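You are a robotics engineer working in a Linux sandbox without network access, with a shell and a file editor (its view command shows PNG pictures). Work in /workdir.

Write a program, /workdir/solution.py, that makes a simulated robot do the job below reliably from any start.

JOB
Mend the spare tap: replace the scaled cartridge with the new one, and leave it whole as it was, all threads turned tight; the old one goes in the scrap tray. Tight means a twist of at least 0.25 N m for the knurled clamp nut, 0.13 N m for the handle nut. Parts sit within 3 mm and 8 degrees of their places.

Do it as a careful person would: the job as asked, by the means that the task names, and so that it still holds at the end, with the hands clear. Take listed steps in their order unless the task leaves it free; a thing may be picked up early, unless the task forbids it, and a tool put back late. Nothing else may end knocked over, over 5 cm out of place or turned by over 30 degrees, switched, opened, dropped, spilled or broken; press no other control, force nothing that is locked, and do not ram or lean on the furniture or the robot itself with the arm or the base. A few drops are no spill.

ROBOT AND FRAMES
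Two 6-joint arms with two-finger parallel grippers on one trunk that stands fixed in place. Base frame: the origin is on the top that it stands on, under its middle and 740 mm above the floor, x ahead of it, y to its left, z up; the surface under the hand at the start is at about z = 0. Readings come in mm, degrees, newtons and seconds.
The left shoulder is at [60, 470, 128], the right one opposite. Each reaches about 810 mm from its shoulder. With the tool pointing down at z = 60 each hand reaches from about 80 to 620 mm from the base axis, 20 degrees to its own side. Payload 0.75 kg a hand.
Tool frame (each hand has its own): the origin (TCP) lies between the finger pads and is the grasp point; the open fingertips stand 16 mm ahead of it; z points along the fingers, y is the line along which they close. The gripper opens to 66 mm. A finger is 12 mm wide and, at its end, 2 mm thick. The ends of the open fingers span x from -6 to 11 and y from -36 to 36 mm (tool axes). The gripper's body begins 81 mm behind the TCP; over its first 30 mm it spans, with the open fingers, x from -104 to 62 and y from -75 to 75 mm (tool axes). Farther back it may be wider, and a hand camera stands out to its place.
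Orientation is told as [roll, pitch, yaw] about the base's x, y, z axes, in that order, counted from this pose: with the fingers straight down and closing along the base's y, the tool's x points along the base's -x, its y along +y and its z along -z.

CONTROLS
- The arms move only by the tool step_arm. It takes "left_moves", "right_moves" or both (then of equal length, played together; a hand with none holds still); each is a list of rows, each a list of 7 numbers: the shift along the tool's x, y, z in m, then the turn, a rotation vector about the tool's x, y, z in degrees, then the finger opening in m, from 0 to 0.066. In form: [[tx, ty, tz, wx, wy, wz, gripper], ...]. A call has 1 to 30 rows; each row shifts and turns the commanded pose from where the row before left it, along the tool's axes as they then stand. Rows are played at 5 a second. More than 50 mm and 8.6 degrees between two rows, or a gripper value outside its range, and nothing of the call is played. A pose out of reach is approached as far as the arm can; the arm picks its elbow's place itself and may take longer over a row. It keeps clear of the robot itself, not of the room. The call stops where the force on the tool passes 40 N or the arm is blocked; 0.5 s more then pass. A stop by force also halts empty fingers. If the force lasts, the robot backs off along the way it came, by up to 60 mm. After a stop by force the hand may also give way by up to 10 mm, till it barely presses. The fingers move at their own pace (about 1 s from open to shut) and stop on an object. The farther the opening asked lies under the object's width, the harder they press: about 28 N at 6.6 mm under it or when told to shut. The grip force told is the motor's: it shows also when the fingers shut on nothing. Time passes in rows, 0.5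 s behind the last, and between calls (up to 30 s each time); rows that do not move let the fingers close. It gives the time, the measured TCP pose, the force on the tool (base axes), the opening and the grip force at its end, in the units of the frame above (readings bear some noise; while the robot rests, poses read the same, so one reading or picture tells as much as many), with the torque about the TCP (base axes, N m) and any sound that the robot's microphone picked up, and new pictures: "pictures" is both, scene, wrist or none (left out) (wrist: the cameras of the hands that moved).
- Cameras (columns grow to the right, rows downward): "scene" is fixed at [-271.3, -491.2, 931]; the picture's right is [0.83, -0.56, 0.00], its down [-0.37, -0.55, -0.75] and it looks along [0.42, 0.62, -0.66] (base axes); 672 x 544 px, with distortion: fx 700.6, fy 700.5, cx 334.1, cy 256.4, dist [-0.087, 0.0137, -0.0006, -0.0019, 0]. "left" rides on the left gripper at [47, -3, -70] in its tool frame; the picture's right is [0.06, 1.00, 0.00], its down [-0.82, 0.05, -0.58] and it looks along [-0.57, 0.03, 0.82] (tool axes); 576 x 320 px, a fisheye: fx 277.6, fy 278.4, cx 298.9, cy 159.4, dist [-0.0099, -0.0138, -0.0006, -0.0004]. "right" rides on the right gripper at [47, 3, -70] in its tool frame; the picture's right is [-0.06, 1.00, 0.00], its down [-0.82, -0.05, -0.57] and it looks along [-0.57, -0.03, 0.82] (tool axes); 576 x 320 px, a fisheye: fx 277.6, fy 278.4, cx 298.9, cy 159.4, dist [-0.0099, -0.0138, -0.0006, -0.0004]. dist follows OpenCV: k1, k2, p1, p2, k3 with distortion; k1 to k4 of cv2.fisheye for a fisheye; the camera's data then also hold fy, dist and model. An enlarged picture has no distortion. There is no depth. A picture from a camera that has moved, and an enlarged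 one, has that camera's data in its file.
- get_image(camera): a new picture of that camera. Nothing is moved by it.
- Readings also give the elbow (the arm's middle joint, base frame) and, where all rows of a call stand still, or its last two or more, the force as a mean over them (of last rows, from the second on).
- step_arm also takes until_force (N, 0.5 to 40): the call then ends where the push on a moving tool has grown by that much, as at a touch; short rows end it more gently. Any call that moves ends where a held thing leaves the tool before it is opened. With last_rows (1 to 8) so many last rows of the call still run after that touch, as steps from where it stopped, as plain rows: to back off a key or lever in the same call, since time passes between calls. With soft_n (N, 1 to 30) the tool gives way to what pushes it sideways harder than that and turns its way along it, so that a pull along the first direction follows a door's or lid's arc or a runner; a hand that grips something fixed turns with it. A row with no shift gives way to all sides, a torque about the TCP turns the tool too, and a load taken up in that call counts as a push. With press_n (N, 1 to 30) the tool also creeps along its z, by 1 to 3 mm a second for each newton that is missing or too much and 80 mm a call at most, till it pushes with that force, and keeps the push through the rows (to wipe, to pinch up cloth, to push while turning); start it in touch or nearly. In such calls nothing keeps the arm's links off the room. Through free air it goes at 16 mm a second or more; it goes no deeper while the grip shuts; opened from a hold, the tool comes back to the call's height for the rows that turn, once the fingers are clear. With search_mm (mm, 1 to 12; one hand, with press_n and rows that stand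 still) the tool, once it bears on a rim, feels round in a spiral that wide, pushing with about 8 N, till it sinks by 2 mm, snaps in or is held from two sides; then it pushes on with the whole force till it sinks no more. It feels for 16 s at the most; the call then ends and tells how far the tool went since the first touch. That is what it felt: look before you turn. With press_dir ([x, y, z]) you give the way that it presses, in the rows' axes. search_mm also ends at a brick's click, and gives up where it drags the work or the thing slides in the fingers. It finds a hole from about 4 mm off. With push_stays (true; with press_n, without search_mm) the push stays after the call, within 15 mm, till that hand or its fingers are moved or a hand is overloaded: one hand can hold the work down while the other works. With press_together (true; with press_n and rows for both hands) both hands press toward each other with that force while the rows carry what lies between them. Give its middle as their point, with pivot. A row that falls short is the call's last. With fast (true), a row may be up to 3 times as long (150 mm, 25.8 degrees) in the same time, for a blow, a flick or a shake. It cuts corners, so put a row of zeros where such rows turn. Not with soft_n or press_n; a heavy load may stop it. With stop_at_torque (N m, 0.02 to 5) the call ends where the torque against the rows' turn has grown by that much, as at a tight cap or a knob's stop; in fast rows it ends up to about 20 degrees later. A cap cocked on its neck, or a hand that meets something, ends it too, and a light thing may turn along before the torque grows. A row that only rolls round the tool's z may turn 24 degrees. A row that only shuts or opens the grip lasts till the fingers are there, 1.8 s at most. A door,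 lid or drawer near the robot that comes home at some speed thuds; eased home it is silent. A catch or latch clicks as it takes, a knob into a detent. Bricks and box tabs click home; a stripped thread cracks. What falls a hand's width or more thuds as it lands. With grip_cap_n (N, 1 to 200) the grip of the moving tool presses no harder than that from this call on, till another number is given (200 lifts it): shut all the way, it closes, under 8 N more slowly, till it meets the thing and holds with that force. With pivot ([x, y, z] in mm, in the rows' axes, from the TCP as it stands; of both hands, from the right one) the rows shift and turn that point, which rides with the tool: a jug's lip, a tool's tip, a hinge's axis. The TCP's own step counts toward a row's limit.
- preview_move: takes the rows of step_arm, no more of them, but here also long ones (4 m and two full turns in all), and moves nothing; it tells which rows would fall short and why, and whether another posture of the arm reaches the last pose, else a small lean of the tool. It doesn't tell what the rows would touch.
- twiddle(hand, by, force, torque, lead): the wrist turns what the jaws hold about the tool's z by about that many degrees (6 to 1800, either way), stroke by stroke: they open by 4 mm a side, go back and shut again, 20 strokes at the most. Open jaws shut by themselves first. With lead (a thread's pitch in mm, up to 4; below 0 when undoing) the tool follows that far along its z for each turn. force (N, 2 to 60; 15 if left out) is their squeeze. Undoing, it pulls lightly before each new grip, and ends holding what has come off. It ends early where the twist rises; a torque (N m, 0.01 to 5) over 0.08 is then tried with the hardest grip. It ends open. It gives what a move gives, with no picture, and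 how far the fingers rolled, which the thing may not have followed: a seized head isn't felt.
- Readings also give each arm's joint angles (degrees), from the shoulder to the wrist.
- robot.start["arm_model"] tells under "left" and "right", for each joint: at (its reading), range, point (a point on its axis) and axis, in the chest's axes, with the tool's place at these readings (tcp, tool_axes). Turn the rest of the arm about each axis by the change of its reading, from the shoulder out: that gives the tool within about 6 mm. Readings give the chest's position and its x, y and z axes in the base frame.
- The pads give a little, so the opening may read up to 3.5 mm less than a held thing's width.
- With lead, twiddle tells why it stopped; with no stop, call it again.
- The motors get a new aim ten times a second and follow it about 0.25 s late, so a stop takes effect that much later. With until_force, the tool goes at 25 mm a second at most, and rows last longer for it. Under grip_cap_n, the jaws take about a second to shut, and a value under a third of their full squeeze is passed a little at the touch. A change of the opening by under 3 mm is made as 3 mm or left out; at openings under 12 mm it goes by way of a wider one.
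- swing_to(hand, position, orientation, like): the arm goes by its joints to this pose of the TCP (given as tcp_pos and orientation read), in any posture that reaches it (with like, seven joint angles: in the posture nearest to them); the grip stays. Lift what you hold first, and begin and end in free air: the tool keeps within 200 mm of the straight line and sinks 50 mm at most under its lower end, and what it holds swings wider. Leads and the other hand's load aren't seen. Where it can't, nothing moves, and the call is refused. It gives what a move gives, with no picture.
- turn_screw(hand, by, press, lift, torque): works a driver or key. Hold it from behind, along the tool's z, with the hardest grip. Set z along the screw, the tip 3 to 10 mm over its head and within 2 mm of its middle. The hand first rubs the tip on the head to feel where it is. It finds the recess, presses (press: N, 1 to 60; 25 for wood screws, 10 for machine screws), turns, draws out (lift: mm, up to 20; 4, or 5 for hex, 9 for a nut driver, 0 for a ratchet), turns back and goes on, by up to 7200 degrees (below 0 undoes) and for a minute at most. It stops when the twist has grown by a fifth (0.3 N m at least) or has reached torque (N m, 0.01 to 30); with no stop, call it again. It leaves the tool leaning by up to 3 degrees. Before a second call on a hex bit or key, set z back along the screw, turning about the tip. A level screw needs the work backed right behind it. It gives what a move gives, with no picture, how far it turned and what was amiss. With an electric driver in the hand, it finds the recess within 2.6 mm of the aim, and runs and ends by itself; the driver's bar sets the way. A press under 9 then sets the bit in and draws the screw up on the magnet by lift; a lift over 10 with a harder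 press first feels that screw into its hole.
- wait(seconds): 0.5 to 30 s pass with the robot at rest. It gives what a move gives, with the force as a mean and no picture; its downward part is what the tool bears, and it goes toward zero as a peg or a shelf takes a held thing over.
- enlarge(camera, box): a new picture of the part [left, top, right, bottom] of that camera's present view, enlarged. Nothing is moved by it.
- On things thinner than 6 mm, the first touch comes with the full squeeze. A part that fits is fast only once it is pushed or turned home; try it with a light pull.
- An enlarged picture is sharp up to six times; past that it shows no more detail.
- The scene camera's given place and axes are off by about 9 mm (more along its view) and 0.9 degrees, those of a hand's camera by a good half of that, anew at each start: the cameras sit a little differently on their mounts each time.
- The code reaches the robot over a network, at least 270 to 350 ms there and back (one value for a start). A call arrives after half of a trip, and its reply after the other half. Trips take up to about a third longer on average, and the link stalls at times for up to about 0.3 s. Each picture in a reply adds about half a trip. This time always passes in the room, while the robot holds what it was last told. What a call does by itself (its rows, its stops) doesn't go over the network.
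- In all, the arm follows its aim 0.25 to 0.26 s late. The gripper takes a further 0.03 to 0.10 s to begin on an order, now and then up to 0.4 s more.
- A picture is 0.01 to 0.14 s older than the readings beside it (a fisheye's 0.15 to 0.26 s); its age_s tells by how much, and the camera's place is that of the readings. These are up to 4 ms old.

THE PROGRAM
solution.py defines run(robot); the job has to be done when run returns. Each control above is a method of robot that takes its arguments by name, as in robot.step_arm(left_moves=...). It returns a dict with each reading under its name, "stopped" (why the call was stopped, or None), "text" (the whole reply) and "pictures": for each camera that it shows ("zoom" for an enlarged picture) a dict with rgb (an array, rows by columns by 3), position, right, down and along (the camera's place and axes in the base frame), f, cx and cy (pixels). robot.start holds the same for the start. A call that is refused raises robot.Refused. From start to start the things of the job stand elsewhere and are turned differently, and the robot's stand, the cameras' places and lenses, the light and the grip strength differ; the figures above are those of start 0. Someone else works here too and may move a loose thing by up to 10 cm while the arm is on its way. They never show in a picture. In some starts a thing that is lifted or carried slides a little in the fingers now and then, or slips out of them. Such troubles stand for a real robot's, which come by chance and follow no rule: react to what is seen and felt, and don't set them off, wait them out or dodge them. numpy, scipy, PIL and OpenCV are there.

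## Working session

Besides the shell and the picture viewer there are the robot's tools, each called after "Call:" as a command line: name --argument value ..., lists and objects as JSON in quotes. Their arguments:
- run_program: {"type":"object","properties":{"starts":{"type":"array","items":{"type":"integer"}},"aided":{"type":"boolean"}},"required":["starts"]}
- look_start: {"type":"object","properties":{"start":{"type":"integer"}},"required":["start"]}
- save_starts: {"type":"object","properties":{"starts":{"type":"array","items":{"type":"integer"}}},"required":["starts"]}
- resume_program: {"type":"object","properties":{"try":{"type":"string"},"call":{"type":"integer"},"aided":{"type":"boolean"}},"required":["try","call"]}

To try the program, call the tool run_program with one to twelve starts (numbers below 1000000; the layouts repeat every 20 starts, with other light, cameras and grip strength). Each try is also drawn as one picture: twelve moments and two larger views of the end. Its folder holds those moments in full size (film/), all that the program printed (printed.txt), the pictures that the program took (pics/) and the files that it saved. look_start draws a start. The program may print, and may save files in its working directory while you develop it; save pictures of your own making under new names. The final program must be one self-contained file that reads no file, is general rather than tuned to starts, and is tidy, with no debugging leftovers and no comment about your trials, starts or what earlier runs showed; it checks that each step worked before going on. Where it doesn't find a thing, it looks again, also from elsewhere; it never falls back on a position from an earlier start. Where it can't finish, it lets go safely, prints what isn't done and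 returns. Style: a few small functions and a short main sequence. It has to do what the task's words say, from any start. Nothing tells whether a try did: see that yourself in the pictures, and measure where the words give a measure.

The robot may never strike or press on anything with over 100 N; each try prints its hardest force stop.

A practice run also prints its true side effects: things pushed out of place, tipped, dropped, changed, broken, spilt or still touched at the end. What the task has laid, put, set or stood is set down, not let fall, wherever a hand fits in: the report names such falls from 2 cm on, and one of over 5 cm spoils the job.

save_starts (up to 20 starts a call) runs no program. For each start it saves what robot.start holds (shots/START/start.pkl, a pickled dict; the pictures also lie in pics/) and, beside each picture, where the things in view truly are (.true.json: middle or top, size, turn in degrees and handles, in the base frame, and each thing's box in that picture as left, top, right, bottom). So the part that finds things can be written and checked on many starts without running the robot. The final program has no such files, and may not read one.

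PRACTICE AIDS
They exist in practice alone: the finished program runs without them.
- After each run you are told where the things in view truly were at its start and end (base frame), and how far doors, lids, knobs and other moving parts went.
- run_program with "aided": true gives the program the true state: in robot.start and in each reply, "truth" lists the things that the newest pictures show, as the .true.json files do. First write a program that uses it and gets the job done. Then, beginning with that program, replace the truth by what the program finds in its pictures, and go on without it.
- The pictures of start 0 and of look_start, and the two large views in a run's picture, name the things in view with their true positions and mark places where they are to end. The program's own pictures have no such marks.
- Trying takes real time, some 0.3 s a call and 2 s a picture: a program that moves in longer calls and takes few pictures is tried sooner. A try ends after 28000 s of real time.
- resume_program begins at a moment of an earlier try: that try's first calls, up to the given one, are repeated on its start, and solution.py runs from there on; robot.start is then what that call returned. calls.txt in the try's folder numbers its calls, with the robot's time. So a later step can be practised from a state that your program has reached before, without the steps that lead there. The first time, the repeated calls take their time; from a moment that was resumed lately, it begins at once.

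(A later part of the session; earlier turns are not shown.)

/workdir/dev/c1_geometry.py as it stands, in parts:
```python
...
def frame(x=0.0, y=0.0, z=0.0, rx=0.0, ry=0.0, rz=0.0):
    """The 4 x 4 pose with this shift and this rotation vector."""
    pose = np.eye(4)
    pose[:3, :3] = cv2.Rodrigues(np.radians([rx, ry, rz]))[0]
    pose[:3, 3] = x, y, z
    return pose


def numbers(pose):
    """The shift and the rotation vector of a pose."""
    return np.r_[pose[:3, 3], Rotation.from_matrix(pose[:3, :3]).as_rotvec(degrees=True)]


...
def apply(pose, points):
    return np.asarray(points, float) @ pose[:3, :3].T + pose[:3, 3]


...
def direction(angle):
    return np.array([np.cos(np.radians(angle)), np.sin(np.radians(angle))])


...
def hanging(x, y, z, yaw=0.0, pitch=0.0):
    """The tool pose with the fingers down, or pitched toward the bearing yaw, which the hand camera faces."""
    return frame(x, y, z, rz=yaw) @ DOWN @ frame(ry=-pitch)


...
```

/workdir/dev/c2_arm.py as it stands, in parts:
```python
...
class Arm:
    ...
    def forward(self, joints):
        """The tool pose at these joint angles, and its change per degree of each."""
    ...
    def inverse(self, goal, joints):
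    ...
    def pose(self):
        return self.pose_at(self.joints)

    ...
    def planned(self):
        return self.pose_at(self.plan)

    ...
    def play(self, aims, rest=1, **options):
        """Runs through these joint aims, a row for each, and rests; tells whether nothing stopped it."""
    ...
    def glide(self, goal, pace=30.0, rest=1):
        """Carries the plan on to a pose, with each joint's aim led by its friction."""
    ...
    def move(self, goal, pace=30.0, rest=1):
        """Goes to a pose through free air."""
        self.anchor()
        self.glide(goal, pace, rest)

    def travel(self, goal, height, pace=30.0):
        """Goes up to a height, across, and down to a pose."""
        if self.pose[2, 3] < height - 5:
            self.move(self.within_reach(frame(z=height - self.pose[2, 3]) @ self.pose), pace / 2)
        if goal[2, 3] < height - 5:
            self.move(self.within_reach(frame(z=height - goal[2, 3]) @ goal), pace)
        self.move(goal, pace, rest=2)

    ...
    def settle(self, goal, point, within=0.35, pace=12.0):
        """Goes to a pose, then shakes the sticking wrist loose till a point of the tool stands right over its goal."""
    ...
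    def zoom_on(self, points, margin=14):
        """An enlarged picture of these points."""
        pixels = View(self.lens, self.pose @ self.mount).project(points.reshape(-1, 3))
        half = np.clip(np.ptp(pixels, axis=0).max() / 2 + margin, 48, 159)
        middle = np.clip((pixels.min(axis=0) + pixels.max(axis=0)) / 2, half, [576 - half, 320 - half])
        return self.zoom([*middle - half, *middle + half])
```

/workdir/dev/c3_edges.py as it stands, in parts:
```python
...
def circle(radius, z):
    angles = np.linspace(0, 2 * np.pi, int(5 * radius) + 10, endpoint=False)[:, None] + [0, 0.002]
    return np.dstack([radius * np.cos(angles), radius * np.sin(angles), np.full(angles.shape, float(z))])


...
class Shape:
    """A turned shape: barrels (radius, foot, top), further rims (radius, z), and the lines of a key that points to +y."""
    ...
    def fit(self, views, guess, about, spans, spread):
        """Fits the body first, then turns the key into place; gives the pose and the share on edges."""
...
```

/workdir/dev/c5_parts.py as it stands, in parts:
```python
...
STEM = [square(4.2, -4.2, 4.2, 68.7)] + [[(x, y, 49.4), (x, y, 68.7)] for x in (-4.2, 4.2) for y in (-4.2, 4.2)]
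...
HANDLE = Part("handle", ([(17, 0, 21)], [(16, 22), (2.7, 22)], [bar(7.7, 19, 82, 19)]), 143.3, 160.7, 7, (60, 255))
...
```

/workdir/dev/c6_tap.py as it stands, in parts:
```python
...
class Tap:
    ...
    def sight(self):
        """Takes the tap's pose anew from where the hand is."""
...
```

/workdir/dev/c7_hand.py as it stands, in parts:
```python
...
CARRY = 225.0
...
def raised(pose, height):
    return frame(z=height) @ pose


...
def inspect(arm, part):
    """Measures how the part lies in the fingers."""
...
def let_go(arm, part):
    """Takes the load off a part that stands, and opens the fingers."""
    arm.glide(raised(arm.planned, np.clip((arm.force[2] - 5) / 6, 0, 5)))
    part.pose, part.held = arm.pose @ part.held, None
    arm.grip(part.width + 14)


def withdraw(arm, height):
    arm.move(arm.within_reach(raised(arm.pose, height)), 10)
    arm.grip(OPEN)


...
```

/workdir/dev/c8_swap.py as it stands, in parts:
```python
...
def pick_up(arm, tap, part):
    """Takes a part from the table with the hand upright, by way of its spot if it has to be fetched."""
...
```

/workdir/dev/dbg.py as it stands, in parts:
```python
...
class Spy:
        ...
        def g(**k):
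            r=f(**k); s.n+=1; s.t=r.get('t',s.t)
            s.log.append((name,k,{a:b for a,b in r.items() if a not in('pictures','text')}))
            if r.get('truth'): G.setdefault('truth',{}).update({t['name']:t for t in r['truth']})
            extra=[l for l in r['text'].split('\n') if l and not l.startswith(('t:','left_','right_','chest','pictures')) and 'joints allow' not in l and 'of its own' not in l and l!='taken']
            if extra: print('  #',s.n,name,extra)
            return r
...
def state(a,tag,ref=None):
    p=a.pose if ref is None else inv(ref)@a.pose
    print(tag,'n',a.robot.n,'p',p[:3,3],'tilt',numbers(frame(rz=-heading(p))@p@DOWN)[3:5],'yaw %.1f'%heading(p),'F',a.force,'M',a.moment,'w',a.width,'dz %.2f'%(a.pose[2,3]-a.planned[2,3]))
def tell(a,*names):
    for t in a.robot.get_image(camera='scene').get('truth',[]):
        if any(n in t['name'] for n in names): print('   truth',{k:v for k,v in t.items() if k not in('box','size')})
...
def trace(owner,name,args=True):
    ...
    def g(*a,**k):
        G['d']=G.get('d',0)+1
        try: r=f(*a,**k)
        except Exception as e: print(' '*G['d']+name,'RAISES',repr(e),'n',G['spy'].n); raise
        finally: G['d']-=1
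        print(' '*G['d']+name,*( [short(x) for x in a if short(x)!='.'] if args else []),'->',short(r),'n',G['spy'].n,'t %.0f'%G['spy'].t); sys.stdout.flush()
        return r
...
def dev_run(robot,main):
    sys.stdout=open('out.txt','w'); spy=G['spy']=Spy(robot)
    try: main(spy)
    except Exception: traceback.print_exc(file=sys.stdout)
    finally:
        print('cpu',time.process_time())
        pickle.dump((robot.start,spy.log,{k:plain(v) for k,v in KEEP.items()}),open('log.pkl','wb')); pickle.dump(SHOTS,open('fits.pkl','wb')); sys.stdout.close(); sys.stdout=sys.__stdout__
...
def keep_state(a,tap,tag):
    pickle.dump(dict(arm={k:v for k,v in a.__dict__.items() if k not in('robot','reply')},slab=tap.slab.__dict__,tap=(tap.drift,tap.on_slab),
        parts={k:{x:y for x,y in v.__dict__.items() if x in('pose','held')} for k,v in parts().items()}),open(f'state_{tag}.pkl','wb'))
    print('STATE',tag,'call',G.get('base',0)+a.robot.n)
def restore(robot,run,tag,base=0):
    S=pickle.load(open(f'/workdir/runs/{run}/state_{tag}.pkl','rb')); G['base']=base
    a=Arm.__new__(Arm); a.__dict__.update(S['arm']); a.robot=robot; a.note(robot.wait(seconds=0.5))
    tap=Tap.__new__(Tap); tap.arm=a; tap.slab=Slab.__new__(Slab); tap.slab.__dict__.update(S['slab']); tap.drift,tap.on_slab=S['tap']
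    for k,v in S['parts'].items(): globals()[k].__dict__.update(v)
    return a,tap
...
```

```bash
cd /workdir && cat dev/c7_hand.py dev/c8_swap.py
```

```text
# ---------------------------------------------------------------- handling a part

CARRY = 225.0
PINCH = frame(z=TIPS - 3)
STROKE = 320.0


def raised(pose, height):
    return frame(z=height) @ pose


def picture_of(arm, part, pose):
    return arm.zoom_on(apply(pose, part.whole(apply(inv(pose), (arm.pose @ arm.mount)[:3, 3]))[:, 0]), margin=22)


def check_hold(arm, part):
    if abs(arm.width + 1 - part.width) > 2.5:
        raise Trouble(f"the {part.name} is not in the fingers")


def close_on(arm, part, pose, grasp):
    """Takes a part that has this pose, with the tool at the pose grasp."""
    arm.settle(grasp, PINCH)
    part.held = inv(grasp) @ pose
    arm.grip(0)
    check_hold(arm, part)


def inspect(arm, part):
    """Measures how the part lies in the fingers."""
    check_hold(arm, part)
    guess = arm.pose @ part.held
    pose, share = part.fit([picture_of(arm, part, guess)], guess, arm.pose @ PINCH, [4, 0, 5, 0, 8, 10], [3, 0.3, 3, 0.5, 5, 5])
    if share < 0.3:
        raise Trouble(f"the {part.name} was not recognised in the fingers")
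    part.held = inv(arm.pose) @ pose


def loosen(arm):
    """Pulls lightly at what the fingers hold; tells whether it came along."""
    arm.anchor()
    start = arm.planned
    for height in np.arange(1.3, 9, 1.3):
        arm.glide(raised(start, height))
        if arm.force[2] < -14:
            break
        if arm.pose[2, 3] > start[2, 3] + 3:
            return True
    arm.glide(start)
    return False


def sink(arm, part, z, push=12.0, beyond=3.0):
    """Lowers the held part in short steps till it bears on something; gives the height of its foot above z."""
    while True:
        gap = (arm.pose @ part.held)[2, 3] - z
        if arm.force[2] > push or arm.pose[2, 3] - arm.planned[2, 3] > 8 + push / 3 or gap < -beyond:
            return gap
        arm.glide(raised(arm.planned, -2.0 if gap > 3 else -1.2))
        state(arm, 'sink %.1f' % ((arm.pose @ part.held)[2, 3] - z))


def let_go(arm, part):
    """Takes the load off a part that stands, and opens the fingers."""
    arm.glide(raised(arm.planned, np.clip((arm.force[2] - 5) / 6, 0, 5)))
    part.pose, part.held = arm.pose @ part.held, None
    arm.grip(part.width + 14)


def withdraw(arm, height):
    arm.move(arm.within_reach(raised(arm.pose, height)), 10)
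    arm.grip(OPEN)


def set_down(arm, part, pose):
    """Stands the held part on the table or in the tray."""
    arm.travel(raised(pose, 30) @ inv(part.held), CARRY)
    inspect(arm, part)
    arm.settle(raised(pose, 6) @ inv(part.held), part.held, within=1.5)
    if sink(arm, part, pose[2, 3], 9, 1.5) > 4:
        raise Trouble(f"the {part.name} could not be set down")
    let_go(arm, part)
    withdraw(arm, part.height - part.tips + 10)


def take_off(arm, tap, part, grasp):
    """Takes a part off the tap, unscrewing it if it is a nut."""
    arm.travel(tap.pose @ frame(z=min(part.seat + 45, CARRY - grasp[2, 3])) @ grasp, CARRY)
    if part.thread:
        unscrew(arm, tap, part)
    else:
        pose = tap.sight() @ frame(z=part.seat)
        close_on(arm, part, pose, pose @ grasp)
        if not loosen(arm):
            raise Trouble(f"the {part.name} does not come off")
    arm.move(raised(arm.pose, CARRY - arm.pose[2, 3]), 6)
    check_hold(arm, part)


def begin_stroke(arm, tap, nut, z, turn):
    """Takes a nut whose foot is at z so that the wrist is free to turn it by a stroke, anticlockwise if turn is 1."""
    yaw = arm.outward(tap.pose) - turn * STROKE / 2
    arm.roll(-turn * STROKE / 2 - arm.joints[5] - arm.offsets[5])
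    grasp = tap.sight() @ hanging(0, 0, z + nut.tips + TIPS, yaw - heading(tap.pose))
    close_on(arm, nut, grasp @ inv(nut.grasp), grasp)


def unscrew(arm, tap, nut):
    pitch, length, _ = nut.thread
    rise = pitch * STROKE / 360
    for stroke in range(9):
        begin_stroke(arm, tap, nut, nut.seat + min(length, stroke * rise), 1)
        state(arm, 'gripped', tap.pose)
        arm.roll(STROKE, rise)
        state(arm, 'rolled', tap.pose)
        if (stroke + 1) * rise > length and loosen(arm):
            return
        arm.grip(nut.width + 10)
    raise Trouble(f"the {nut.name} does not come off")


def park(arm, tap, part, yaw=0):
    set_down(arm, part, tap.pose @ frame(*part.spot, rz=yaw - heading(inv(part.held))))


def enter(arm, part, mouth):
    """Lowers the held part through the mouth of its guide, feeling round if it bears on the rim; tells whether it went in."""
    tries = 0
    for _ in range(80):
        miss = difference(arm.pose @ part.held, mouth)
        print('    enter', miss, arm.force, tries)
        if miss[2] < -2.5:
            return True
        if arm.force[2] > 9:
            tries += 1
            if tries > 14:
                break
            arm.kick(0.45 * tries ** 0.5 * direction(137.5 * tries) - miss[:2], part.held)
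        elif norm(miss[:2]) > 0.45 and not tries and miss[2] > -1:
            arm.kick(-miss[:2], part.held, 0.6)
        else:
            arm.glide(raised(arm.planned, -1.2))
    return False


def put_on(arm, tap, part):
    """Lowers the held part into its place on the tap; a nut comes to rest on its thread."""
    rest = part.seat + (part.thread[1] if part.thread else 0)
    over = 125 if part is NEW else 178
    arm.travel(tap.pose @ frame(z=over + 4) @ inv(part.held), CARRY)
    for z in (over, part.mouth + 3):
        inspect(arm, part)
        arm.settle(tap.sight() @ frame(z=z) @ inv(part.held), part.held, 0.6 if z == over else 0.35, pace=6)
    if not enter(arm, part, tap.pose @ frame(z=part.mouth)):
        raise Trouble(f"the {part.name} does not go on")
    gap = sink(arm, part, tap.pose[2, 3] + rest, 22 if part is DOME else 12)
    print('   rel', numbers(inv(tap.pose) @ arm.pose @ part.held))
    if gap > 2:
        raise Trouble(f"the {part.name} does not go on")
    let_go(arm, part)


def screw_on(arm, tap, nut):
    """Turns a nut that rests on its thread till it is tight."""
    pitch, length, tight = nut.thread
    z = nut.seat + length
    for stroke in range(8):
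        begin_stroke(arm, tap, nut, z, -1)
        arm.glide(raised(arm.planned, -1.0))
        state(arm, 'gripped', tap.pose)
        for k in range(2):
            free = arm.roll(-STROKE / 2, -pitch * STROKE / 360 / 2, pace=10, stop_at_torque=0.08)
            state(arm, 'rolled', tap.pose)
            if not free:
                break
        if not free:
            break
        z = max(nut.seat, z - pitch * STROKE / 360)
        arm.grip(nut.width + 10)


# ---------------------------------------------------------------- things on the table

RED, BLUE = 2, 221
TRAY_FLOOR, TRAY_RIM = 4.0, 22.0
LOOKOUTS = ((-50, -20, 330, -90, 12), (-50, -20, 330, -90, 32), (-80, 40, 280, -90, 0),
            (-20, -100, 280, -130, 10), (-110, -60, 300, -50, 15))


def look_round(arm, tap, lookouts):
    for lookout in lookouts:
        arm.travel(arm.within_reach(tap.pose @ hanging(*lookout)), CARRY)
        yield arm.look()


def patches(view, hue, z):
    """The hulls, on the level z, of what has this hue in a view."""
    colours = cv2.cvtColor(cv2.GaussianBlur(view.rgb, (0, 0), 0.7), cv2.COLOR_RGB2HSV_FULL).astype(float)
    mask = (abs(wrap(colours[..., 0] * 360 / 256 - hue)) < 12) & (colours[..., 1] > 90) & (colours[..., 2] > 25)
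    mask = cv2.morphologyEx(mask.astype(np.uint8), cv2.MORPH_CLOSE, np.ones((5, 5)))
    lines = [line[:, 0] for line in cv2.findContours(mask, cv2.RETR_EXTERNAL, cv2.CHAIN_APPROX_NONE)[0] if len(line) > 8]
    return [cv2.convexHull(view.on_level(line, z)[:, :2].astype(np.float32))[:, 0] for line in lines]


def tray_middle(view):
    """The place in the scrap tray that lies farthest from its rim, or None."""
    for rim in patches(view, RED, TRAY_RIM):
        if 5000 < cv2.contourArea(rim) < 17000:
            places = rim.mean(axis=0) + np.mgrid[-40:41:2, -40:41:2].reshape(2, -1).T
            room = np.array([cv2.pointPolygonTest(rim, tuple(place), True) for place in places])
            if room.max() > 34:
                return places[room > room.max() - 2].mean(axis=0)


def leaning(part, yaw, pitch):
    """A grasp with the fingers leaning toward the bearing yaw."""
    return hanging(0, 0, part.tips + 3, yaw, pitch) @ frame(x=-2, z=-TIPS)


def find_tray(arm, tap):
    for view in look_round(arm, tap, LOOKOUTS):
        middle = tray_middle(view)
        if middle is not None:
            return frame(*middle, TRAY_FLOOR)
    raise Trouble("the scrap tray was not found")


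def scrap(arm, tap):
    """Takes the old cartridge out and stands it in the scrap tray."""
    def standing(place):
        return place @ frame(rz=arm.outward(place) - heading(inv(OLD.held)))
    tray = find_tray(arm, tap)
    pitch = np.clip((norm(tray[:2, 3] - arm.shoulder) - 520) / 3.5, 20, 45)
    take_off(arm, tap, OLD, leaning(OLD, -60, pitch))
    for _ in range(3):
        short = frame(*-(3.5 * pitch - 10) * direction(arm.outward(tray)), 100)
        arm.travel(arm.within_reach(short @ standing(tray) @ inv(OLD.held)), CARRY)
        middle = tray_middle(arm.look())
        print('tray', tray[:2, 3], middle)
        if middle is not None:
            return set_down(arm, OLD, standing(frame(*middle, TRAY_FLOOR)))
        tray = find_tray(arm, tap)
    raise Trouble("the scrap tray was not found")


def sightings(arm, tap, part):
    """Poses at which a part seems to stand: where it was left, then whatever looks like it."""
    if part.pose is not None:
        yield part.pose
    for view in look_round(arm, tap, LOOKOUTS):
        KEEP.setdefault('look', []).append(view)
        found = []
        for hull in patches(view, BLUE, 18):
            guess = frame(*hull.mean(axis=0))
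            sight = apply(inv(view.pose), guess[:3, 3])
            print('patch', hull.mean(axis=0), cv2.contourArea(hull), sight)
            if cv2.contourArea(hull) < 4000 and norm(sight) < 600 and norm(sight[:2]) < sight[2]:
                found.append(part.fit([picture_of(arm, part, guess)], guess, guess, [20, 20, 0, 0, 0, 180], [5, 5, 1, 0.1, 0.1, 5]))
        yield from (pose for pose, share in sorted(found, key=lambda fit: -fit[1]) if share > 0.4)


def grasp_at(arm, part, pose):
    """The tool pose for taking a part: upright, or leaning if it stands near the robot's mast or far off."""
    if norm(pose[:2, 3]) < 190:
        return frame(*pose[:3, 3]) @ leaning(part, bearing(-pose[:2, 3]), 35)
    grasps = [pose @ frame(rz=turn) @ part.grasp for turn in (0, 15, -15)]
    grasps += [frame(*pose[:3, 3]) @ leaning(part, arm.outward(pose), pitch) for pitch in (20, 30, 40, 50)]
    return next((grasp for grasp in grasps if arm.reaches(raised(grasp, 50)) and arm.reaches(grasp)), None)


def locate(arm, tap, part):
    """Brings the open hand over a part that stands on the table; gives the part's pose."""
    for pose in sightings(arm, tap, part):
        grasp = grasp_at(arm, part, pose)
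        if grasp is None:
            continue
        arm.travel(raised(grasp, 50), CARRY)
        tips = 4.0 if part is HANDLE else 0.0
        pose, share = part.fit([picture_of(arm, part, pose)], pose, pose @ frame(z=part.tips),
                               [6, 6, 0, 2 * tips, 0, 180 if part is NEW else 15], [3, 3, 1, 0.2 + tips, 0.2, 5])
        if share > 0.4:
            return pose
    raise Trouble(f"the {part.name} was not found")


def pick_up(arm, tap, part):
    """Takes a part from the table with the hand upright, by way of its spot if it has to be fetched."""
    for _ in range(3):
        pose = locate(arm, tap, part)
        grasp = grasp_at(arm, part, pose)
        arm.move(raised(grasp, 50))
        close_on(arm, part, pose, grasp)
        arm.move(raised(grasp, 30), 8)
        check_hold(arm, part)
        if lean(grasp) < 15:
            return
        park(arm, tap, part, -90)
    raise Trouble(f"the {part.name} could not be taken")
```

```bash
cd /workdir && cat dev/dbg.py dev/e2.py dev/e3.py dev/e4.py dev/e5.py dev/mk.sh dev/out.sh dev/fits.py dev/show.py; ls runs
```

```text
import pickle, sys, traceback, time, functools
np.set_printoptions(precision=2, suppress=True, linewidth=170)
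KEEP={}; SHOTS=[]; G={}
class Spy:
    def __init__(s,robot): s.r=robot; s.start=robot.start; s.Refused=robot.Refused; s.n=0; s.log=[]; s.t=0
    def __getattr__(s,name):
        f=getattr(s.r,name)
        def g(**k):
            r=f(**k); s.n+=1; s.t=r.get('t',s.t)
            s.log.append((name,k,{a:b for a,b in r.items() if a not in('pictures','text')}))
            if r.get('truth'): G.setdefault('truth',{}).update({t['name']:t for t in r['truth']})
            extra=[l for l in r['text'].split('\n') if l and not l.startswith(('t:','left_','right_','chest','pictures')) and 'joints allow' not in l and 'of its own' not in l and l!='taken']
            if extra: print('  #',s.n,name,extra)
            return r
        return g
def state(a,tag,ref=None):
    p=a.pose if ref is None else inv(ref)@a.pose
    print(tag,'n',a.robot.n,'p',p[:3,3],'tilt',numbers(frame(rz=-heading(p))@p@DOWN)[3:5],'yaw %.1f'%heading(p),'F',a.force,'M',a.moment,'w',a.width,'dz %.2f'%(a.pose[2,3]-a.planned[2,3]))
def tell(a,*names):
    for t in a.robot.get_image(camera='scene').get('truth',[]):
        if any(n in t['name'] for n in names): print('   truth',{k:v for k,v in t.items() if k not in('box','size')})
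def short(v):
    if isinstance(v,np.ndarray) and v.shape==(4,4): return str(numbers(v))
    if isinstance(v,tuple): return '('+', '.join(short(x) for x in v)+')'
    if isinstance(v,(float,np.floating)): return '%.2f'%v
    if isinstance(v,Shape): return getattr(v,'name','tap')
    if isinstance(v,(View,Arm,Tap,Slab,list,dict)) or callable(v) or type(v).__name__=='Job': return '.'
    return str(v)
def trace(owner,name,args=True):
    f=owner[name] if isinstance(owner,dict) else getattr(owner,name)
    def g(*a,**k):
        G['d']=G.get('d',0)+1
        try: r=f(*a,**k)
        except Exception as e: print(' '*G['d']+name,'RAISES',repr(e),'n',G['spy'].n); raise
        finally: G['d']-=1
        print(' '*G['d']+name,*( [short(x) for x in a if short(x)!='.'] if args else []),'->',short(r),'n',G['spy'].n,'t %.0f'%G['spy'].t); sys.stdout.flush()
        return r
    if isinstance(owner,dict): owner[name]=g
    else: setattr(owner,name,g)
_fit=Shape.fit
def fit(self,views,guess,about,spans,spread):
    pose,share=_fit(self,views,guess,about,spans,spread)
    v=views[0]; im=v.rgb.copy()
    for p in v.project(apply(pose,self.whole(apply(inv(pose),v.pose[:3,3])))[:,0]):
        if abs(p).max()<5000: cv2.circle(im,tuple(int(round(c)) for c in p),1,(0,255,0),-1)
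    k=len(SHOTS); cv2.putText(im,'%d %s %.2f n%d'%(k,getattr(self,'name','tap'),share,G['spy'].n),(5,25),0,0.8,(255,255,0),2)
    cv2.imwrite('fit%03d.jpg'%k,im[...,::-1])
    SHOTS.append((getattr(self,'name','tap'),[('View',{**x.lens,'rgb':cv2.imencode('.png',x.rgb)[1]},x.pose,x.joints) for x in views],guess,about,spans,spread,pose,share))
    print(' '*G.get('d',0)+' fit',k,getattr(self,'name','tap'),'off',numbers(inv(about)@pose@inv(guess)@about),'share %.2f'%share)
    return pose,share
Shape.fit=fit
def plain(v):
    if isinstance(v,View): return ('View',v.lens,v.pose,v.joints)
    if isinstance(v,list): return [plain(x) for x in v]
    return v
def dev_run(robot,main):
    sys.stdout=open('out.txt','w'); spy=G['spy']=Spy(robot)
    try: main(spy)
    except Exception: traceback.print_exc(file=sys.stdout)
    finally:
        print('cpu',time.process_time())
        pickle.dump((robot.start,spy.log,{k:plain(v) for k,v in KEEP.items()}),open('log.pkl','wb')); pickle.dump(SHOTS,open('fits.pkl','wb')); sys.stdout.close(); sys.stdout=sys.__stdout__
def parts(): return {k:v for k,v in globals().items() if isinstance(v,Part)}
def keep_state(a,tap,tag):
    pickle.dump(dict(arm={k:v for k,v in a.__dict__.items() if k not in('robot','reply')},slab=tap.slab.__dict__,tap=(tap.drift,tap.on_slab),
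        parts={k:{x:y for x,y in v.__dict__.items() if x in('pose','held')} for k,v in parts().items()}),open(f'state_{tag}.pkl','wb'))
    print('STATE',tag,'call',G.get('base',0)+a.robot.n)
def restore(robot,run,tag,base=0):
    S=pickle.load(open(f'/workdir/runs/{run}/state_{tag}.pkl','rb')); G['base']=base
    a=Arm.__new__(Arm); a.__dict__.update(S['arm']); a.robot=robot; a.note(robot.wait(seconds=0.5))
    tap=Tap.__new__(Tap); tap.arm=a; tap.slab=Slab.__new__(Slab); tap.slab.__dict__.update(S['slab']); tap.drift,tap.on_slab=S['tap']
    for k,v in S['parts'].items(): globals()[k].__dict__.update(v)
    return a,tap
def side(a,name,p,r=48):
    L=pickle.load(open('/workdir/shots/0/start.pkl','rb'))['pictures']['scene']
    q=apply(inv(View(L).pose),np.array(p,float)+[-10,-5,0]); c=q[:2]/q[2]*L['f']+[L['cx'],L['cy']]
    KEEP.setdefault(name,[]).append(View(a.robot.enlarge(camera='scene',box=[int(c[0]-r),int(c[1]-r),int(c[0]+r),int(c[1]+r)])['pictures']['zoom']))
def main(robot):
    a=Arm(robot)
    for n in ('fit_mount','find_slab','close_on','inspect','loosen','sink','set_down','take_off'): trace(globals(),n)
    trace(Tap,'sight'); trace(Arm,'settle')
    tap=Tap(a); print('offsets',a.offsets,'slab',tap.slab.height,np.median(norm(tap.slab.miss,axis=1)),len(tap.slab.patches))
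    keep_state(a,tap,'cal')
    for part in (HANDLE_NUT,HANDLE,DOME,RING,CLAMP_NUT):
        take_off(a,tap,part); park(a,tap,part); keep_state(a,tap,part.name.replace(' ','_'))
def run(robot): dev_run(robot,main)
def main(robot):
    a,tap=restore(robot,'024_start0','scrap',307)
    for n in ('close_on','inspect','loosen','sink','set_down','take_off','find_tray','locate','pick_up','put_on','enter'): trace(globals(),n)
    trace(Tap,'sight'); trace(Arm,'settle')
    pick_up(a,tap,NEW); keep_state(a,tap,'picked')
    put_on(a,tap,NEW); withdraw(a,60); keep_state(a,tap,'in')
    pick_up(a,tap,CLAMP_NUT); put_on(a,tap,CLAMP_NUT); keep_state(a,tap,'nut on')
    screw_on(a,tap,CLAMP_NUT); keep_state(a,tap,'snug')
    for k in range(12):
        a.roll(-3); state(a,'more',tap.pose)
        if abs(a.moment[2])>0.33: break
def run(robot): dev_run(robot,main)
class Arm2(Arm):
    def anchor(self): self.plan=self.joints
    def glide(self, goal, pace=30.0, rest=1):
        lead, last, aims = self.aim - self.plan, self.plan, []
        self.sense=np.zeros(6)
        for self.plan in self.line(goal, pace):
            moving = abs(self.plan - last) > 0.04
            self.sense = np.where(moving, np.sign(self.plan - last), self.sense)
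            lead = np.where(moving, self.sag + self.friction * self.sense, lead)
            last = np.where(moving, self.plan, last)
            aims.append(self.plan + lead)
        if not self.play(aims, rest):
            raise Trouble(f"the arm was stopped ({self.reply['stopped']})")
    def move(self, goal, pace=30.0, rest=1):
        before=self.joints
        self.anchor(); self.glide(goal,pace,rest)
        lag=(self.plan-self.joints)*abs(self.sense)
        far=abs(self.plan-before).max()>15
        self.sag=self.sag+(0.8 if far else 0.5)*lag
        self.friction=np.clip(self.friction+(0.1 if far else 0.3)*lag*self.sense,0.3*FRICTION,2.5*FRICTION)
def main(robot):
    a,tap=restore(robot,RUN,TAG,0)
    for scheme in (0,1):
        if scheme: a.__class__=Arm2; a.sag=SAG.copy(); a.friction=FRICTION.copy()
        for k,(x,y,z,yaw) in enumerate([(0,0,205,90),(50,300,110,0),(0,0,205,-90),(0,-150,130,-60),(0,0,210,90),(0,0,215,0),(0,0,205,90),(0,0,205,-90)]):
            g=tap.pose@hanging(x,y,z,yaw); a.travel(raised(g,8),230); n=a.robot.n
            a.settle(g,PINCH,0.3,pace=6); n=a.robot.n-n; out=[]
            for i in range(4):
                out.append(difference(a.pose@PINCH,g@PINCH)[:3]); a.glide(raised(a.planned,-1.5))
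            d=difference(a.pose@PINCH,g@PINCH); out=np.array(out+[d[:3]])
            print(scheme,k,'calls',n,'lat',norm(out[:,:2],axis=1),'z',out[:,2],'tilt',d[3:], a.friction if scheme else '')
RUN,TAG='020_start7','dome_cover'
def run(robot): dev_run(robot,main)
def main(robot):
    a,tap=restore(robot,'025_start0','snug',509)
    for n in ('close_on','inspect','loosen','sink','set_down','take_off','find_tray','locate','pick_up','put_on','enter'): trace(globals(),n)
    trace(Tap,'sight'); trace(Arm,'settle')
    for k in range(12):
        a.roll(-1); state(a,'more',tap.pose)
        if abs(a.moment[2])>0.45: break
    a.grip(60); state(a,'open',tap.pose); withdraw(a,60); keep_state(a,tap,'clamped')
    for part in (RING,DOME,HANDLE,HANDLE_NUT):
        pick_up(a,tap,part); put_on(a,tap,part); keep_state(a,tap,part.name.replace(' ','_'))
        if part is not HANDLE_NUT: withdraw(a,part.height-part.tips+35); tell(a,part.name.split()[-1])
    screw_on(a,tap,HANDLE_NUT); keep_state(a,tap,'snug')
    for k in range(14):
        a.roll(-1); state(a,'more',tap.pose)
    a.grip(40); withdraw(a,60)
def run(robot): dev_run(robot,main)
#!/bin/sh
cd /workdir; cat dev/c[0-9]_*.py dev/dbg.py dev/$1.py > solution.py
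#!/bin/sh
cd /workdir; n=${1:-$(ls runs | tail -1 | cut -c1-3)}; for d in runs/${n}_*/; do echo "== $d $(wc -l < ${d}calls.txt) calls"; if [ -n "$2" ]; then grep -E "$2" ${d}out.txt; else cat ${d}out.txt; fi; done
import sys,cv2,glob,numpy as np
# fits.py cols size run:k/k/k run:a-b ...
cols,size=int(sys.argv[1]),int(sys.argv[2]); ims=[]
for a in sys.argv[3:]:
    run,ks=a.split(':')
    for d in sorted(glob.glob(f'/workdir/runs/{run}*')):
        for k in ks.split('/'):
            for i in (range(int(k.split('-')[0]),int(k.split('-')[1])+1) if '-' in k else [int(k)]):
                im=cv2.imread(f'{d}/fit{i:03d}.jpg')
                if im is not None: ims.append(cv2.resize(im,(size,int(size*im.shape[0]/im.shape[1])),interpolation=cv2.INTER_AREA))
out=np.zeros((size*((len(ims)+cols-1)//cols),size*cols,3),np.uint8)
for k,i in enumerate(ims): out[k//cols*size:k//cols*size+i.shape[0],k%cols*size:k%cols*size+size]=i[:size]
cv2.imwrite('/workdir/tmp/a.png',out)
exec(open('/workdir/dev/off.py').read())
run=sorted(os.listdir('/workdir/runs'))[-1]
st,log,K=load(run)
ims=[]
for k in sys.argv[1].split(','):
    if ':' in k:
        k,i=k.split(':',1); ims+=[K[k][int(j)].rgb for j in i.split('/')]
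    else: ims+=[v.rgb for v in K[k]]
save('a',tile(ims,int(sys.argv[2]) if len(sys.argv)>2 else 3,int(sys.argv[3]) if len(sys.argv)>3 else 450))
002_start1
003_start0
004_start0
005_start0
005_start1
005_start2
006_start0
007_start0
008_start0
009_start0
010_start0
011_start0
012_start0
013_start0
014_start0
015_start0
016_start0
017_start0
018_start0
019_start0
019_start11
019_start7
020_start0
020_start7
021_start0
022_start0
023_start7
024_start0
025_start0
026_start0
```

```bash
cd /workdir && sh dev/out.sh 026 | tail -75; tail -30 runs/026_start0/calls.txt | cut -c1-200
```

```text
sink 15.6 n 124 p [280.57 206.93 149.24] tilt [-0.23  0.23] yaw 90.3 F [ 0.7 -1.9  4.4] M [ 0.15  0.1  -0.01] w 53.0 dz 0.69
sink 13.6 n 125 p [280.75 206.93 147.25] tilt [-0.32  0.33] yaw 90.2 F [ 0.1 -0.3  4.1] M [0.15 0.08 0.01] w 53.0 dz 0.71
sink 10.7 n 126 p [280.42 206.82 144.35] tilt [-0.32  0.23] yaw 90.0 F [ 0.4 -0.6  3.8] M [ 0.12  0.14 -0.02] w 53.0 dz -0.19
sink 8.6 n 127 p [280.51 206.83 142.24] tilt [-0.22  0.23] yaw 90.1 F [-1.1 -1.1  3.4] M [ 0.12  0.07 -0.01] w 53.0 dz -0.30
sink 7.6 n 128 p [280.59 207.03 141.26] tilt [-0.32  0.24] yaw 90.1 F [-0.1 -0.3  3.2] M [ 0.14  0.1  -0.05] w 53.0 dz 0.71
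sink 4.4 n 129 p [280.06 207.23 138.06] tilt [-0.31  0.34] yaw 90.1 F [ 0.  -0.3  2.9] M [0.14 0.12 0.  ] w 53.0 dz -0.48
sink 2.3 n 130 p [280.04 207.12 135.96] tilt [-0.31  0.25] yaw 90.1 F [ 0.3 -0.1  3.3] M [ 0.14  0.13 -0.01] w 53.0 dz -0.58
sink 1.2 n 131 p [280.23 207.12 134.86] tilt [-0.31  0.25] yaw 90.1 F [ 0.6 -0.6  4.3] M [ 0.13  0.09 -0.01] w 53.0 dz -0.48
sink 1.1 n 132 p [280.33 207.13 134.76] tilt [-0.31  0.25] yaw 90.1 F [-0.4 -0.3  8.5] M [ 0.17  0.07 -0.02] w 53.0 dz 0.62
sink 0.9 n 133 p [280.33 206.93 134.56] tilt [-0.3   0.34] yaw 90.1 F [ 0.2  0.  14.2] M [ 0.25  0.18 -0.03] w 53.0 dz 1.62
sink 0.9 n 134 p [280.32 206.92 134.59] tilt [-0.5   0.55] yaw 90.1 F [ 0.  -0.5 15.1] M [ 0.24  0.21 -0.04] w 53.0 dz 2.85
sink 0.8 n 135 p [280.31 206.81 134.51] tilt [-0.6   0.65] yaw 90.1 F [-0.6  0.7 16.7] M [ 0.2   0.21 -0.05] w 53.0 dz 3.97
sink 0.8 n 136 p [280.21 206.81 134.51] tilt [-0.6   0.65] yaw 90.1 F [-0.8  0.2 15.1] M [ 0.24  0.19 -0.04] w 53.0 dz 5.17
sink 0.7 n 137 p [280.21 206.72 134.41] tilt [-0.59  0.75] yaw 90.0 F [-1.1  1.3 18.5] M [0.21 0.21 0.  ] w 53.0 dz 6.27
  # 138 step_arm ['heard: snap']
sink -0.5 n 138 p [279.79 207.02 133.21] tilt [-0.59  0.85] yaw 90.0 F [-2.5  4.1 20.3] M [0.14 0.25 0.02] w 53.0 dz 6.27
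sink -0.5 n 139 p [279.79 207.01 133.13] tilt [-0.69  0.86] yaw 90.0 F [-4.2  4.5 21.3] M [ 0.16  0.24 -0.02] w 53.0 dz 7.39
sink -1.1 n 140 p [279.68 206.91 132.53] tilt [-0.69  0.95] yaw 89.9 F [-4.5  4.8 22. ] M [ 0.21  0.24 -0.04] w 53.0 dz 7.99
sink -2.0 n 141 p [279.67 206.6  131.65] tilt [-0.78  1.06] yaw 89.9 F [-5.2  5.5 21.7] M [ 0.17  0.25 -0.06] w 53.0 dz 8.31
sink -2.3 n 142 p [279.66 206.51 131.35] tilt [-0.78  1.15] yaw 89.9 F [-5.6  4.9 22.6] M [ 0.19  0.28 -0.05] w 53.0 dz 9.21
 sink dome cover 91.49 22 -> -2.32 n 142 t 1150
   rel [-0.46 -2.04 89.68 -0.7  -0.3  -0.2 ]
put_on dome cover -> None n 144 t 1154
STATE dome_cover call 653
   fit 6 handle off [-1.09  1.66  1.23 -8.19  0.06  0.8 ] share 0.88
 locate handle -> [340.59 464.01   0.18  -6.08   6.38 -89.01] n 151 t 1167
  settle [ 343.77  463.96   22.96    1.26 -172.04   -0.29] [ 0.  0. 13.  0.  0.  0.] -> (0.24, 12) n 165 t 1188
 close_on handle [340.59 464.01   0.18  -6.08   6.38 -89.01] [ 343.77  463.96   22.96    1.26 -172.04   -0.29] -> None n 166 t 1190
pick_up handle -> None n 167 t 1191
   fit 7 handle off [-0.19  0.52 -0.21 -0.07 -0.22  0.44] share 0.71
 inspect handle -> None n 171 t 1201
 sight -> [279.53 208.28  -0.24   0.01   0.04   0.05] n 172 t 1201
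 settle [ 280.18  208.1   200.54  127.73 -126.65    0.27] [  -0.22    0.54   22.79 -127.69  126.72   -0.33] 0.60 -> (0.35, 0) n 173 t 1204
   fit 8 handle off [-0.01  0.02  0.02 -0.18 -0.    0.03] share 0.70
 inspect handle -> None n 174 t 1204
 sight -> [279.14 207.66  -0.32  -0.01   0.01  -0.06] n 175 t 1204
 settle [ 279.67  207.54  186.19 -127.72  126.82   -0.52] [  -0.24    0.59   22.8   127.78 -126.74    0.53] 0.35 -> (0.34, 5) n 181 t 1215
    enter [ 0.34 -0.    2.93 -0.07  0.07  0.12] [ 2.6 -2.5 -2.2] 0
    enter [ 0.96 -0.71  3.37 -0.28 -0.22  0.21] [ 4.4 -4.2  1.6] 0
    enter [-0.12 -0.09  3.05 -0.28 -0.02  0.21] [ 3.7 -5.4 -0.8] 0
    enter [-0.46  0.86  2.53 -0.17  0.08  0.11] [ 4.  -5.5  0.5] 0
    enter [ 0.44 -0.16  1.48 -0.47 -0.22  0.09] [ 4.1 -5.2  0. ] 0
    enter [-0.3   0.04  1.36 -0.47 -0.12  0.09] [ 2.9 -3.8 -0.3] 0
    enter [-0.13  0.5   1.35 -0.36 -0.02 -0.  ] [ 3.6 -4.1  0.7] 0
    enter [ 0.    0.36  0.86 -0.47 -0.12 -0.01] [ 3.9 -5.6  1.7] 0
    enter [ 0.09  0.43 -0.44 -0.56 -0.12 -0.02] [ 4.4 -5.7  1.3] 0
    enter [ 0.76  0.39 -0.61 -0.67 -0.31 -0.03] [ 3.4 -4.4  2.2] 0
    enter [ 0.42  0.36 -0.72 -0.77 -0.22  0.27] [ 2.3 -2.7  0. ] 0
    enter [ 0.33  0.48 -0.82 -0.69 -0.22  0.47] [ 2.  -1.9  0.1] 0
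    enter [-0.45 -0.49 -0.75 -0.88 -0.02  0.47] [-0.1 -0.9 -2.4] 0
    enter [-0.35  0.5  -0.95 -0.68 -0.02  0.37] [-0.3 -0.6 -1.7] 0
    enter [ 0.18 -0.08 -0.94 -0.88 -0.12  0.47] [ 2.2 -4.1  0.6] 0
    enter [ 0.86 -0.66 -1.01 -1.08 -0.31  0.46] [ 3.9 -4.3  1.6] 0
    enter [ 0.99 -0.8  -1.99 -1.18 -0.41  0.45] [ 2.7 -3.3  2.3] 0
    enter [ 0.68 -0.88 -2.89 -1.09 -0.41  0.54] [0.4 1.  4.9] 0
 enter handle [279.18 207.68 160.38  -0.01   0.01  -0.06] -> True n 198 t 1237
sink 13.6 n 199 p [280.39 208.02 179.39] tilt [-0.54  1.12] yaw 91.0 F [ 0.9  1.1 10.8] M [0.15 0.15 0.01] w 32.2 dz 4.87
sink 13.4 n 200 p [280.29 208.02 179.18] tilt [-0.54  1.11] yaw 90.8 F [-0.2  3.2 12.6] M [ 0.21  0.12 -0.05] w 32.2 dz 6.67
 sink handle 142.98 12 -> 13.40 n 200 t 1239
   rel [  0.74   0.13 156.7   -0.88  -0.31   0.34]
 put_on RAISES Trouble('the handle does not go on') n 200
Traceback (most recent call last):
  File "solution.py", line 1085, in dev_run
    try: main(spy)
         ~~~~^^^^^
  File "solution.py", line 1114, in main
    pick_up(a,tap,part); put_on(a,tap,part); keep_state(a,tap,part.name.replace(' ','_'))
                         ~~~~~~^^^^^^^^^^^^
  File "solution.py", line 1060, in g
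    try: r=f(*a,**k)
           ~^^^^^^^^
  File "solution.py", line 888, in put_on
    raise Trouble(f"the {part.name} does not go on")
<run_path>.Trouble: the handle does not go on
cpu 8.176939785
680 1201.2 s enlarge
681 1202.2 s get_image
682 1204.3 s step_arm
683 1204.7 s enlarge
684 1205.8 s get_image
685 1208.0 s step_arm
686 1209.4 s step_arm
687 1210.7 s step_arm
688 1212.0 s step_arm
689 1213.3 s step_arm
690 1214.6 s step_arm
691 1215.8 s step_arm
692 1217.1 s step_arm
693 1218.5 s step_arm
694 1219.8 s step_arm
695 1221.1 s step_arm
696 1222.4 s step_arm
697 1223.7 s step_arm
698 1225.0 s step_arm
699 1226.3 s step_arm
700 1227.6 s step_arm
701 1228.8 s step_arm
702 1230.2 s step_arm
703 1231.5 s step_arm
704 1232.8 s step_arm
705 1234.2 s step_arm
706 1235.5 s step_arm
707 1236.8 s step_arm
708 1238.1 s step_arm
709 1239.4 s step_arm
```

```bash
cd /workdir && rm -f tmp/a.png && python3 dev/fits.py 2 576 026:7-8 && ls runs/026_start0 runs/026_start0/pics | head -60
```

```text
runs/026_start0:
calls.txt
film
film.png
fit000.jpg
fit001.jpg
fit002.jpg
fit003.jpg
fit004.jpg
fit005.jpg
fit006.jpg
fit007.jpg
fit008.jpg
fits.pkl
log.pkl
out.txt
pics
printed.txt
solution.py
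state_clamped.pkl
state_dome_cover.pkl
state_stop_ring.pkl

runs/026_start0/pics:
579_zoom.json
579_zoom.png
596_zoom.json
596_zoom.png
597_left.json
597_left.png
602_zoom.json
602_zoom.png
603_left.json
603_left.png
635_scene.json
635_scene.png
639_zoom.json
639_zoom.png
657_zoom.json
657_zoom.png
658_left.json
658_left.png
661_zoom.json
661_zoom.png
662_left.json
662_left.png
715_scene.json
715_scene.png
719_zoom.json
719_zoom.png
739_zoom.json
739_zoom.png
740_left.json
740_left.png
742_zoom.json
742_zoom.png
743_left.json
743_left.png
```

View /workdir/tmp/a.png

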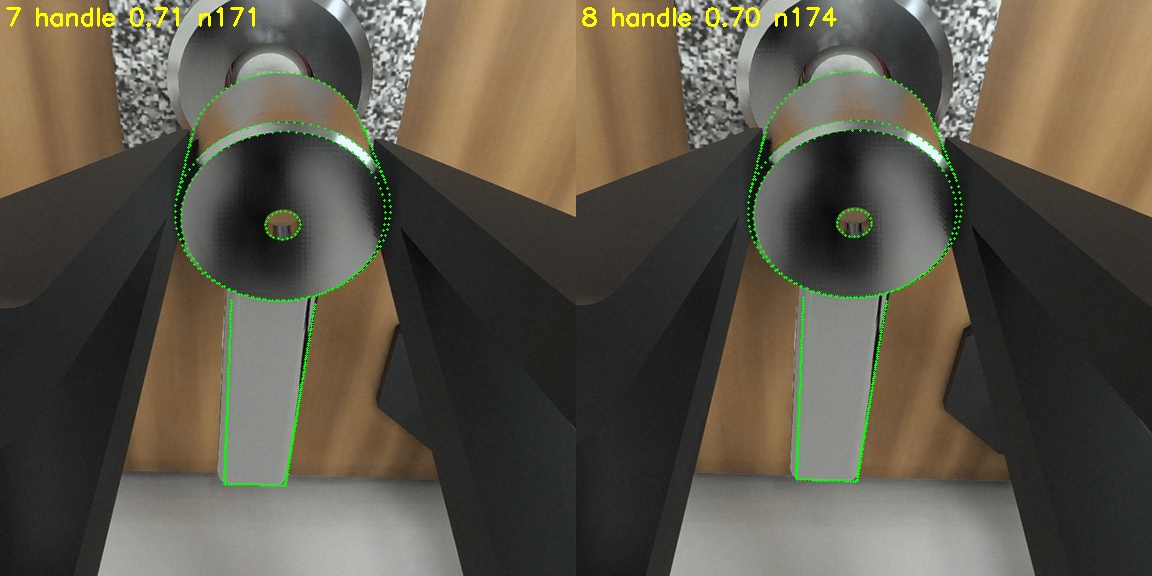

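```bash
cd /workdir && cat > dev/e6.py <<'EOF'
def stir(arm, radius, twist):
    base = arm.forward(arm.aim)[0]
    aims = []
    for angle in np.arange(1, 17) * 45.0:
        r = radius * np.sin(np.radians(angle / 4)) ** 0.5 if angle < 720 else 0
        aims.append(arm.inverse(frame(*r * direction(angle)) @ base @ frame(rz=twist * np.sin(np.radians(angle / 2))), arm.aim))
    arm.play(aims)
def main(robot):
    a,tap=restore(robot,'026_start0','dome_cover',653)
    for n in ('close_on','inspect','loosen','set_down','locate','pick_up'): trace(globals(),n)
    trace(Tap,'sight'); trace(Arm,'settle')
    withdraw(a,60)
    stem=Shape([(10.4,31.1,47.4),(2.5,68.7,80.8)],[(9,49.4),(1.4,82)],STEM); stem.name='stem'
    for yaw in (90,45):
        a.move(tap.pose@hanging(0,0,200,yaw),rest=2); g=tap.sight()@frame(z=92)
        stem.fit([a.zoom_on(apply(g,np.r_[circle(11,47),circle(11,82)]))],g,g@frame(z=60),[1,1,0,0,0,8],[1,1,0.5,0.2,0.2,5])
    part=HANDLE
    pick_up(a,tap,part)
    a.travel(tap.pose @ frame(z=182) @ inv(part.held), CARRY)
    for dx,dy,yaw in [(0,0,0),(0,0,-3),(0,0,-7),(0,0,4),(1.0,0,-3),(0,1.0,-3),(-1.0,0,-3),(0,0,-3)]:
        print('=== try',dx,dy,yaw)
        inspect(a,part)
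        a.settle(tap.sight() @ frame(dx,dy,z=162,rz=yaw) @ inv(part.held), part.held, 0.35, pace=6)
        for k in range(4):
            while a.force[2]<10 and (a.pose@part.held)[2,3]>142:
                a.glide(raised(a.planned,-2)); print('   ',numbers(inv(tap.pose)@a.pose@part.held),a.force,a.moment[2])
            if (a.pose@part.held)[2,3]<145: break
            stir(a,*[(0,6),(2,0),(3,6),(3,6)][k]); print('  stirred',k,numbers(inv(tap.pose)@a.pose@part.held),a.force,a.moment[2])
        if yaw==-3 and dx==dy==0 and G.get('once'): break
        if yaw==-3: G['once']=1
        a.glide(raised(a.planned,164-(a.planned@part.held)[2,3]),4); state(a,'up')
    let_go(a,part); withdraw(a,50); keep_state(a,tap,'handle'); tell(a,'handle')
def run(robot): dev_run(robot,main)
EOF
sed -i "/state(arm, 'sink/d" dev/c7_hand.py; sh dev/mk.sh e6
```

```text
(no output)
```

Call:
resume_program --try "026_start0" --call 653 --aided true

```text
start 0: the program ran to its end; ended at 1451 s after 210 calls; force stops 0; side effects: none; picture: runs/027_start0/film.png
truly, at the start (base frame, mm): new cartridge middle [69.0, 69.0, 41.0], turned -1.0 degrees; tap handle middle [270.0, 237.0, 154.0], turned -180.0 degrees; dome cover middle [270.0, 202.0, 117.0], turned 180.0 degrees; handle nut middle [270.0, 203.0, 174.0], turned -180.0 degrees; scrap top [287.0, -13.0, 4.0], turned 125.0 degrees; water filter base middle [270.0, -518.0, 34.0], turned -90.0 degrees; housing seal middle [405.0, -427.0, 19.0], turned -90.0 degrees; housing seal middle [405.0, -517.0, 19.0], turned -90.0 degrees; sediment cartridge middle [305.0, -282.0, 50.0], turned -90.0 degrees; seal rest middle [405.0, -517.0, 8.0], turned -90.0 degrees; carbon cartridge middle [205.0, -282.0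, 50.0], turned -90.0 degrees; mineral cartridge middle [405.0, -282.0, 50.0], turned -90.0 degrees; housing seal middle [405.0, -607.0, 19.0], turned -90.0 degrees; spare tap body middle [270.0, 243.0, 58.0], turned 180.0 degrees; leaflet middle [576.0, -517.0, 133.0], turned -90.0 degrees; flow knob middle [325.0, -203.0, 13.0], turned -90.0 degrees
truly, at the end (base frame, mm): new cartridge middle [270.0, 205.0, 132.0], turned 177.0 degrees; stop ring middle [271.0, 203.0, 132.0], turned 180.0 degrees; tap handle middle [272.0, 237.0, 153.0], turned 177.0 degrees; knurled clamp nut middle [270.0, 202.0, 116.0], turned -15.0 degrees; dome cover middle [270.0, 202.0, 117.0], turned -180.0 degrees; handle nut middle [269.0, 528.0, 9.0], turned -90.0 degrees; scaled cartridge middle [286.0, -10.0, 45.0], turned 177.0 degrees; scrap top [288.0, -14.0, 4.0], turned 125.0 degrees; spare tap body middle [270.0, 243.0, 58.0], turned 180.0 degrees; leaflet middle [524.0, 92.0, 133.0], turned -97.0 degrees; scrap tray middle [288.0, -14.0, 11.0], turned 125.0 degrees; water filter base middle [270.0, -518.0, 34.0], turned -90.0 degrees; housing seal middle [405.0, -427.0, 19.0], turned -90.0 degrees; housing seal middle [405.0, -517.0, 19.0], turned -90.0 degrees; sediment cartridge middle [305.0, -282.0, 50.0], turned -90.0 degrees; seal rest middle [405.0, -517.0, 8.0], turned -90.0 degrees
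```

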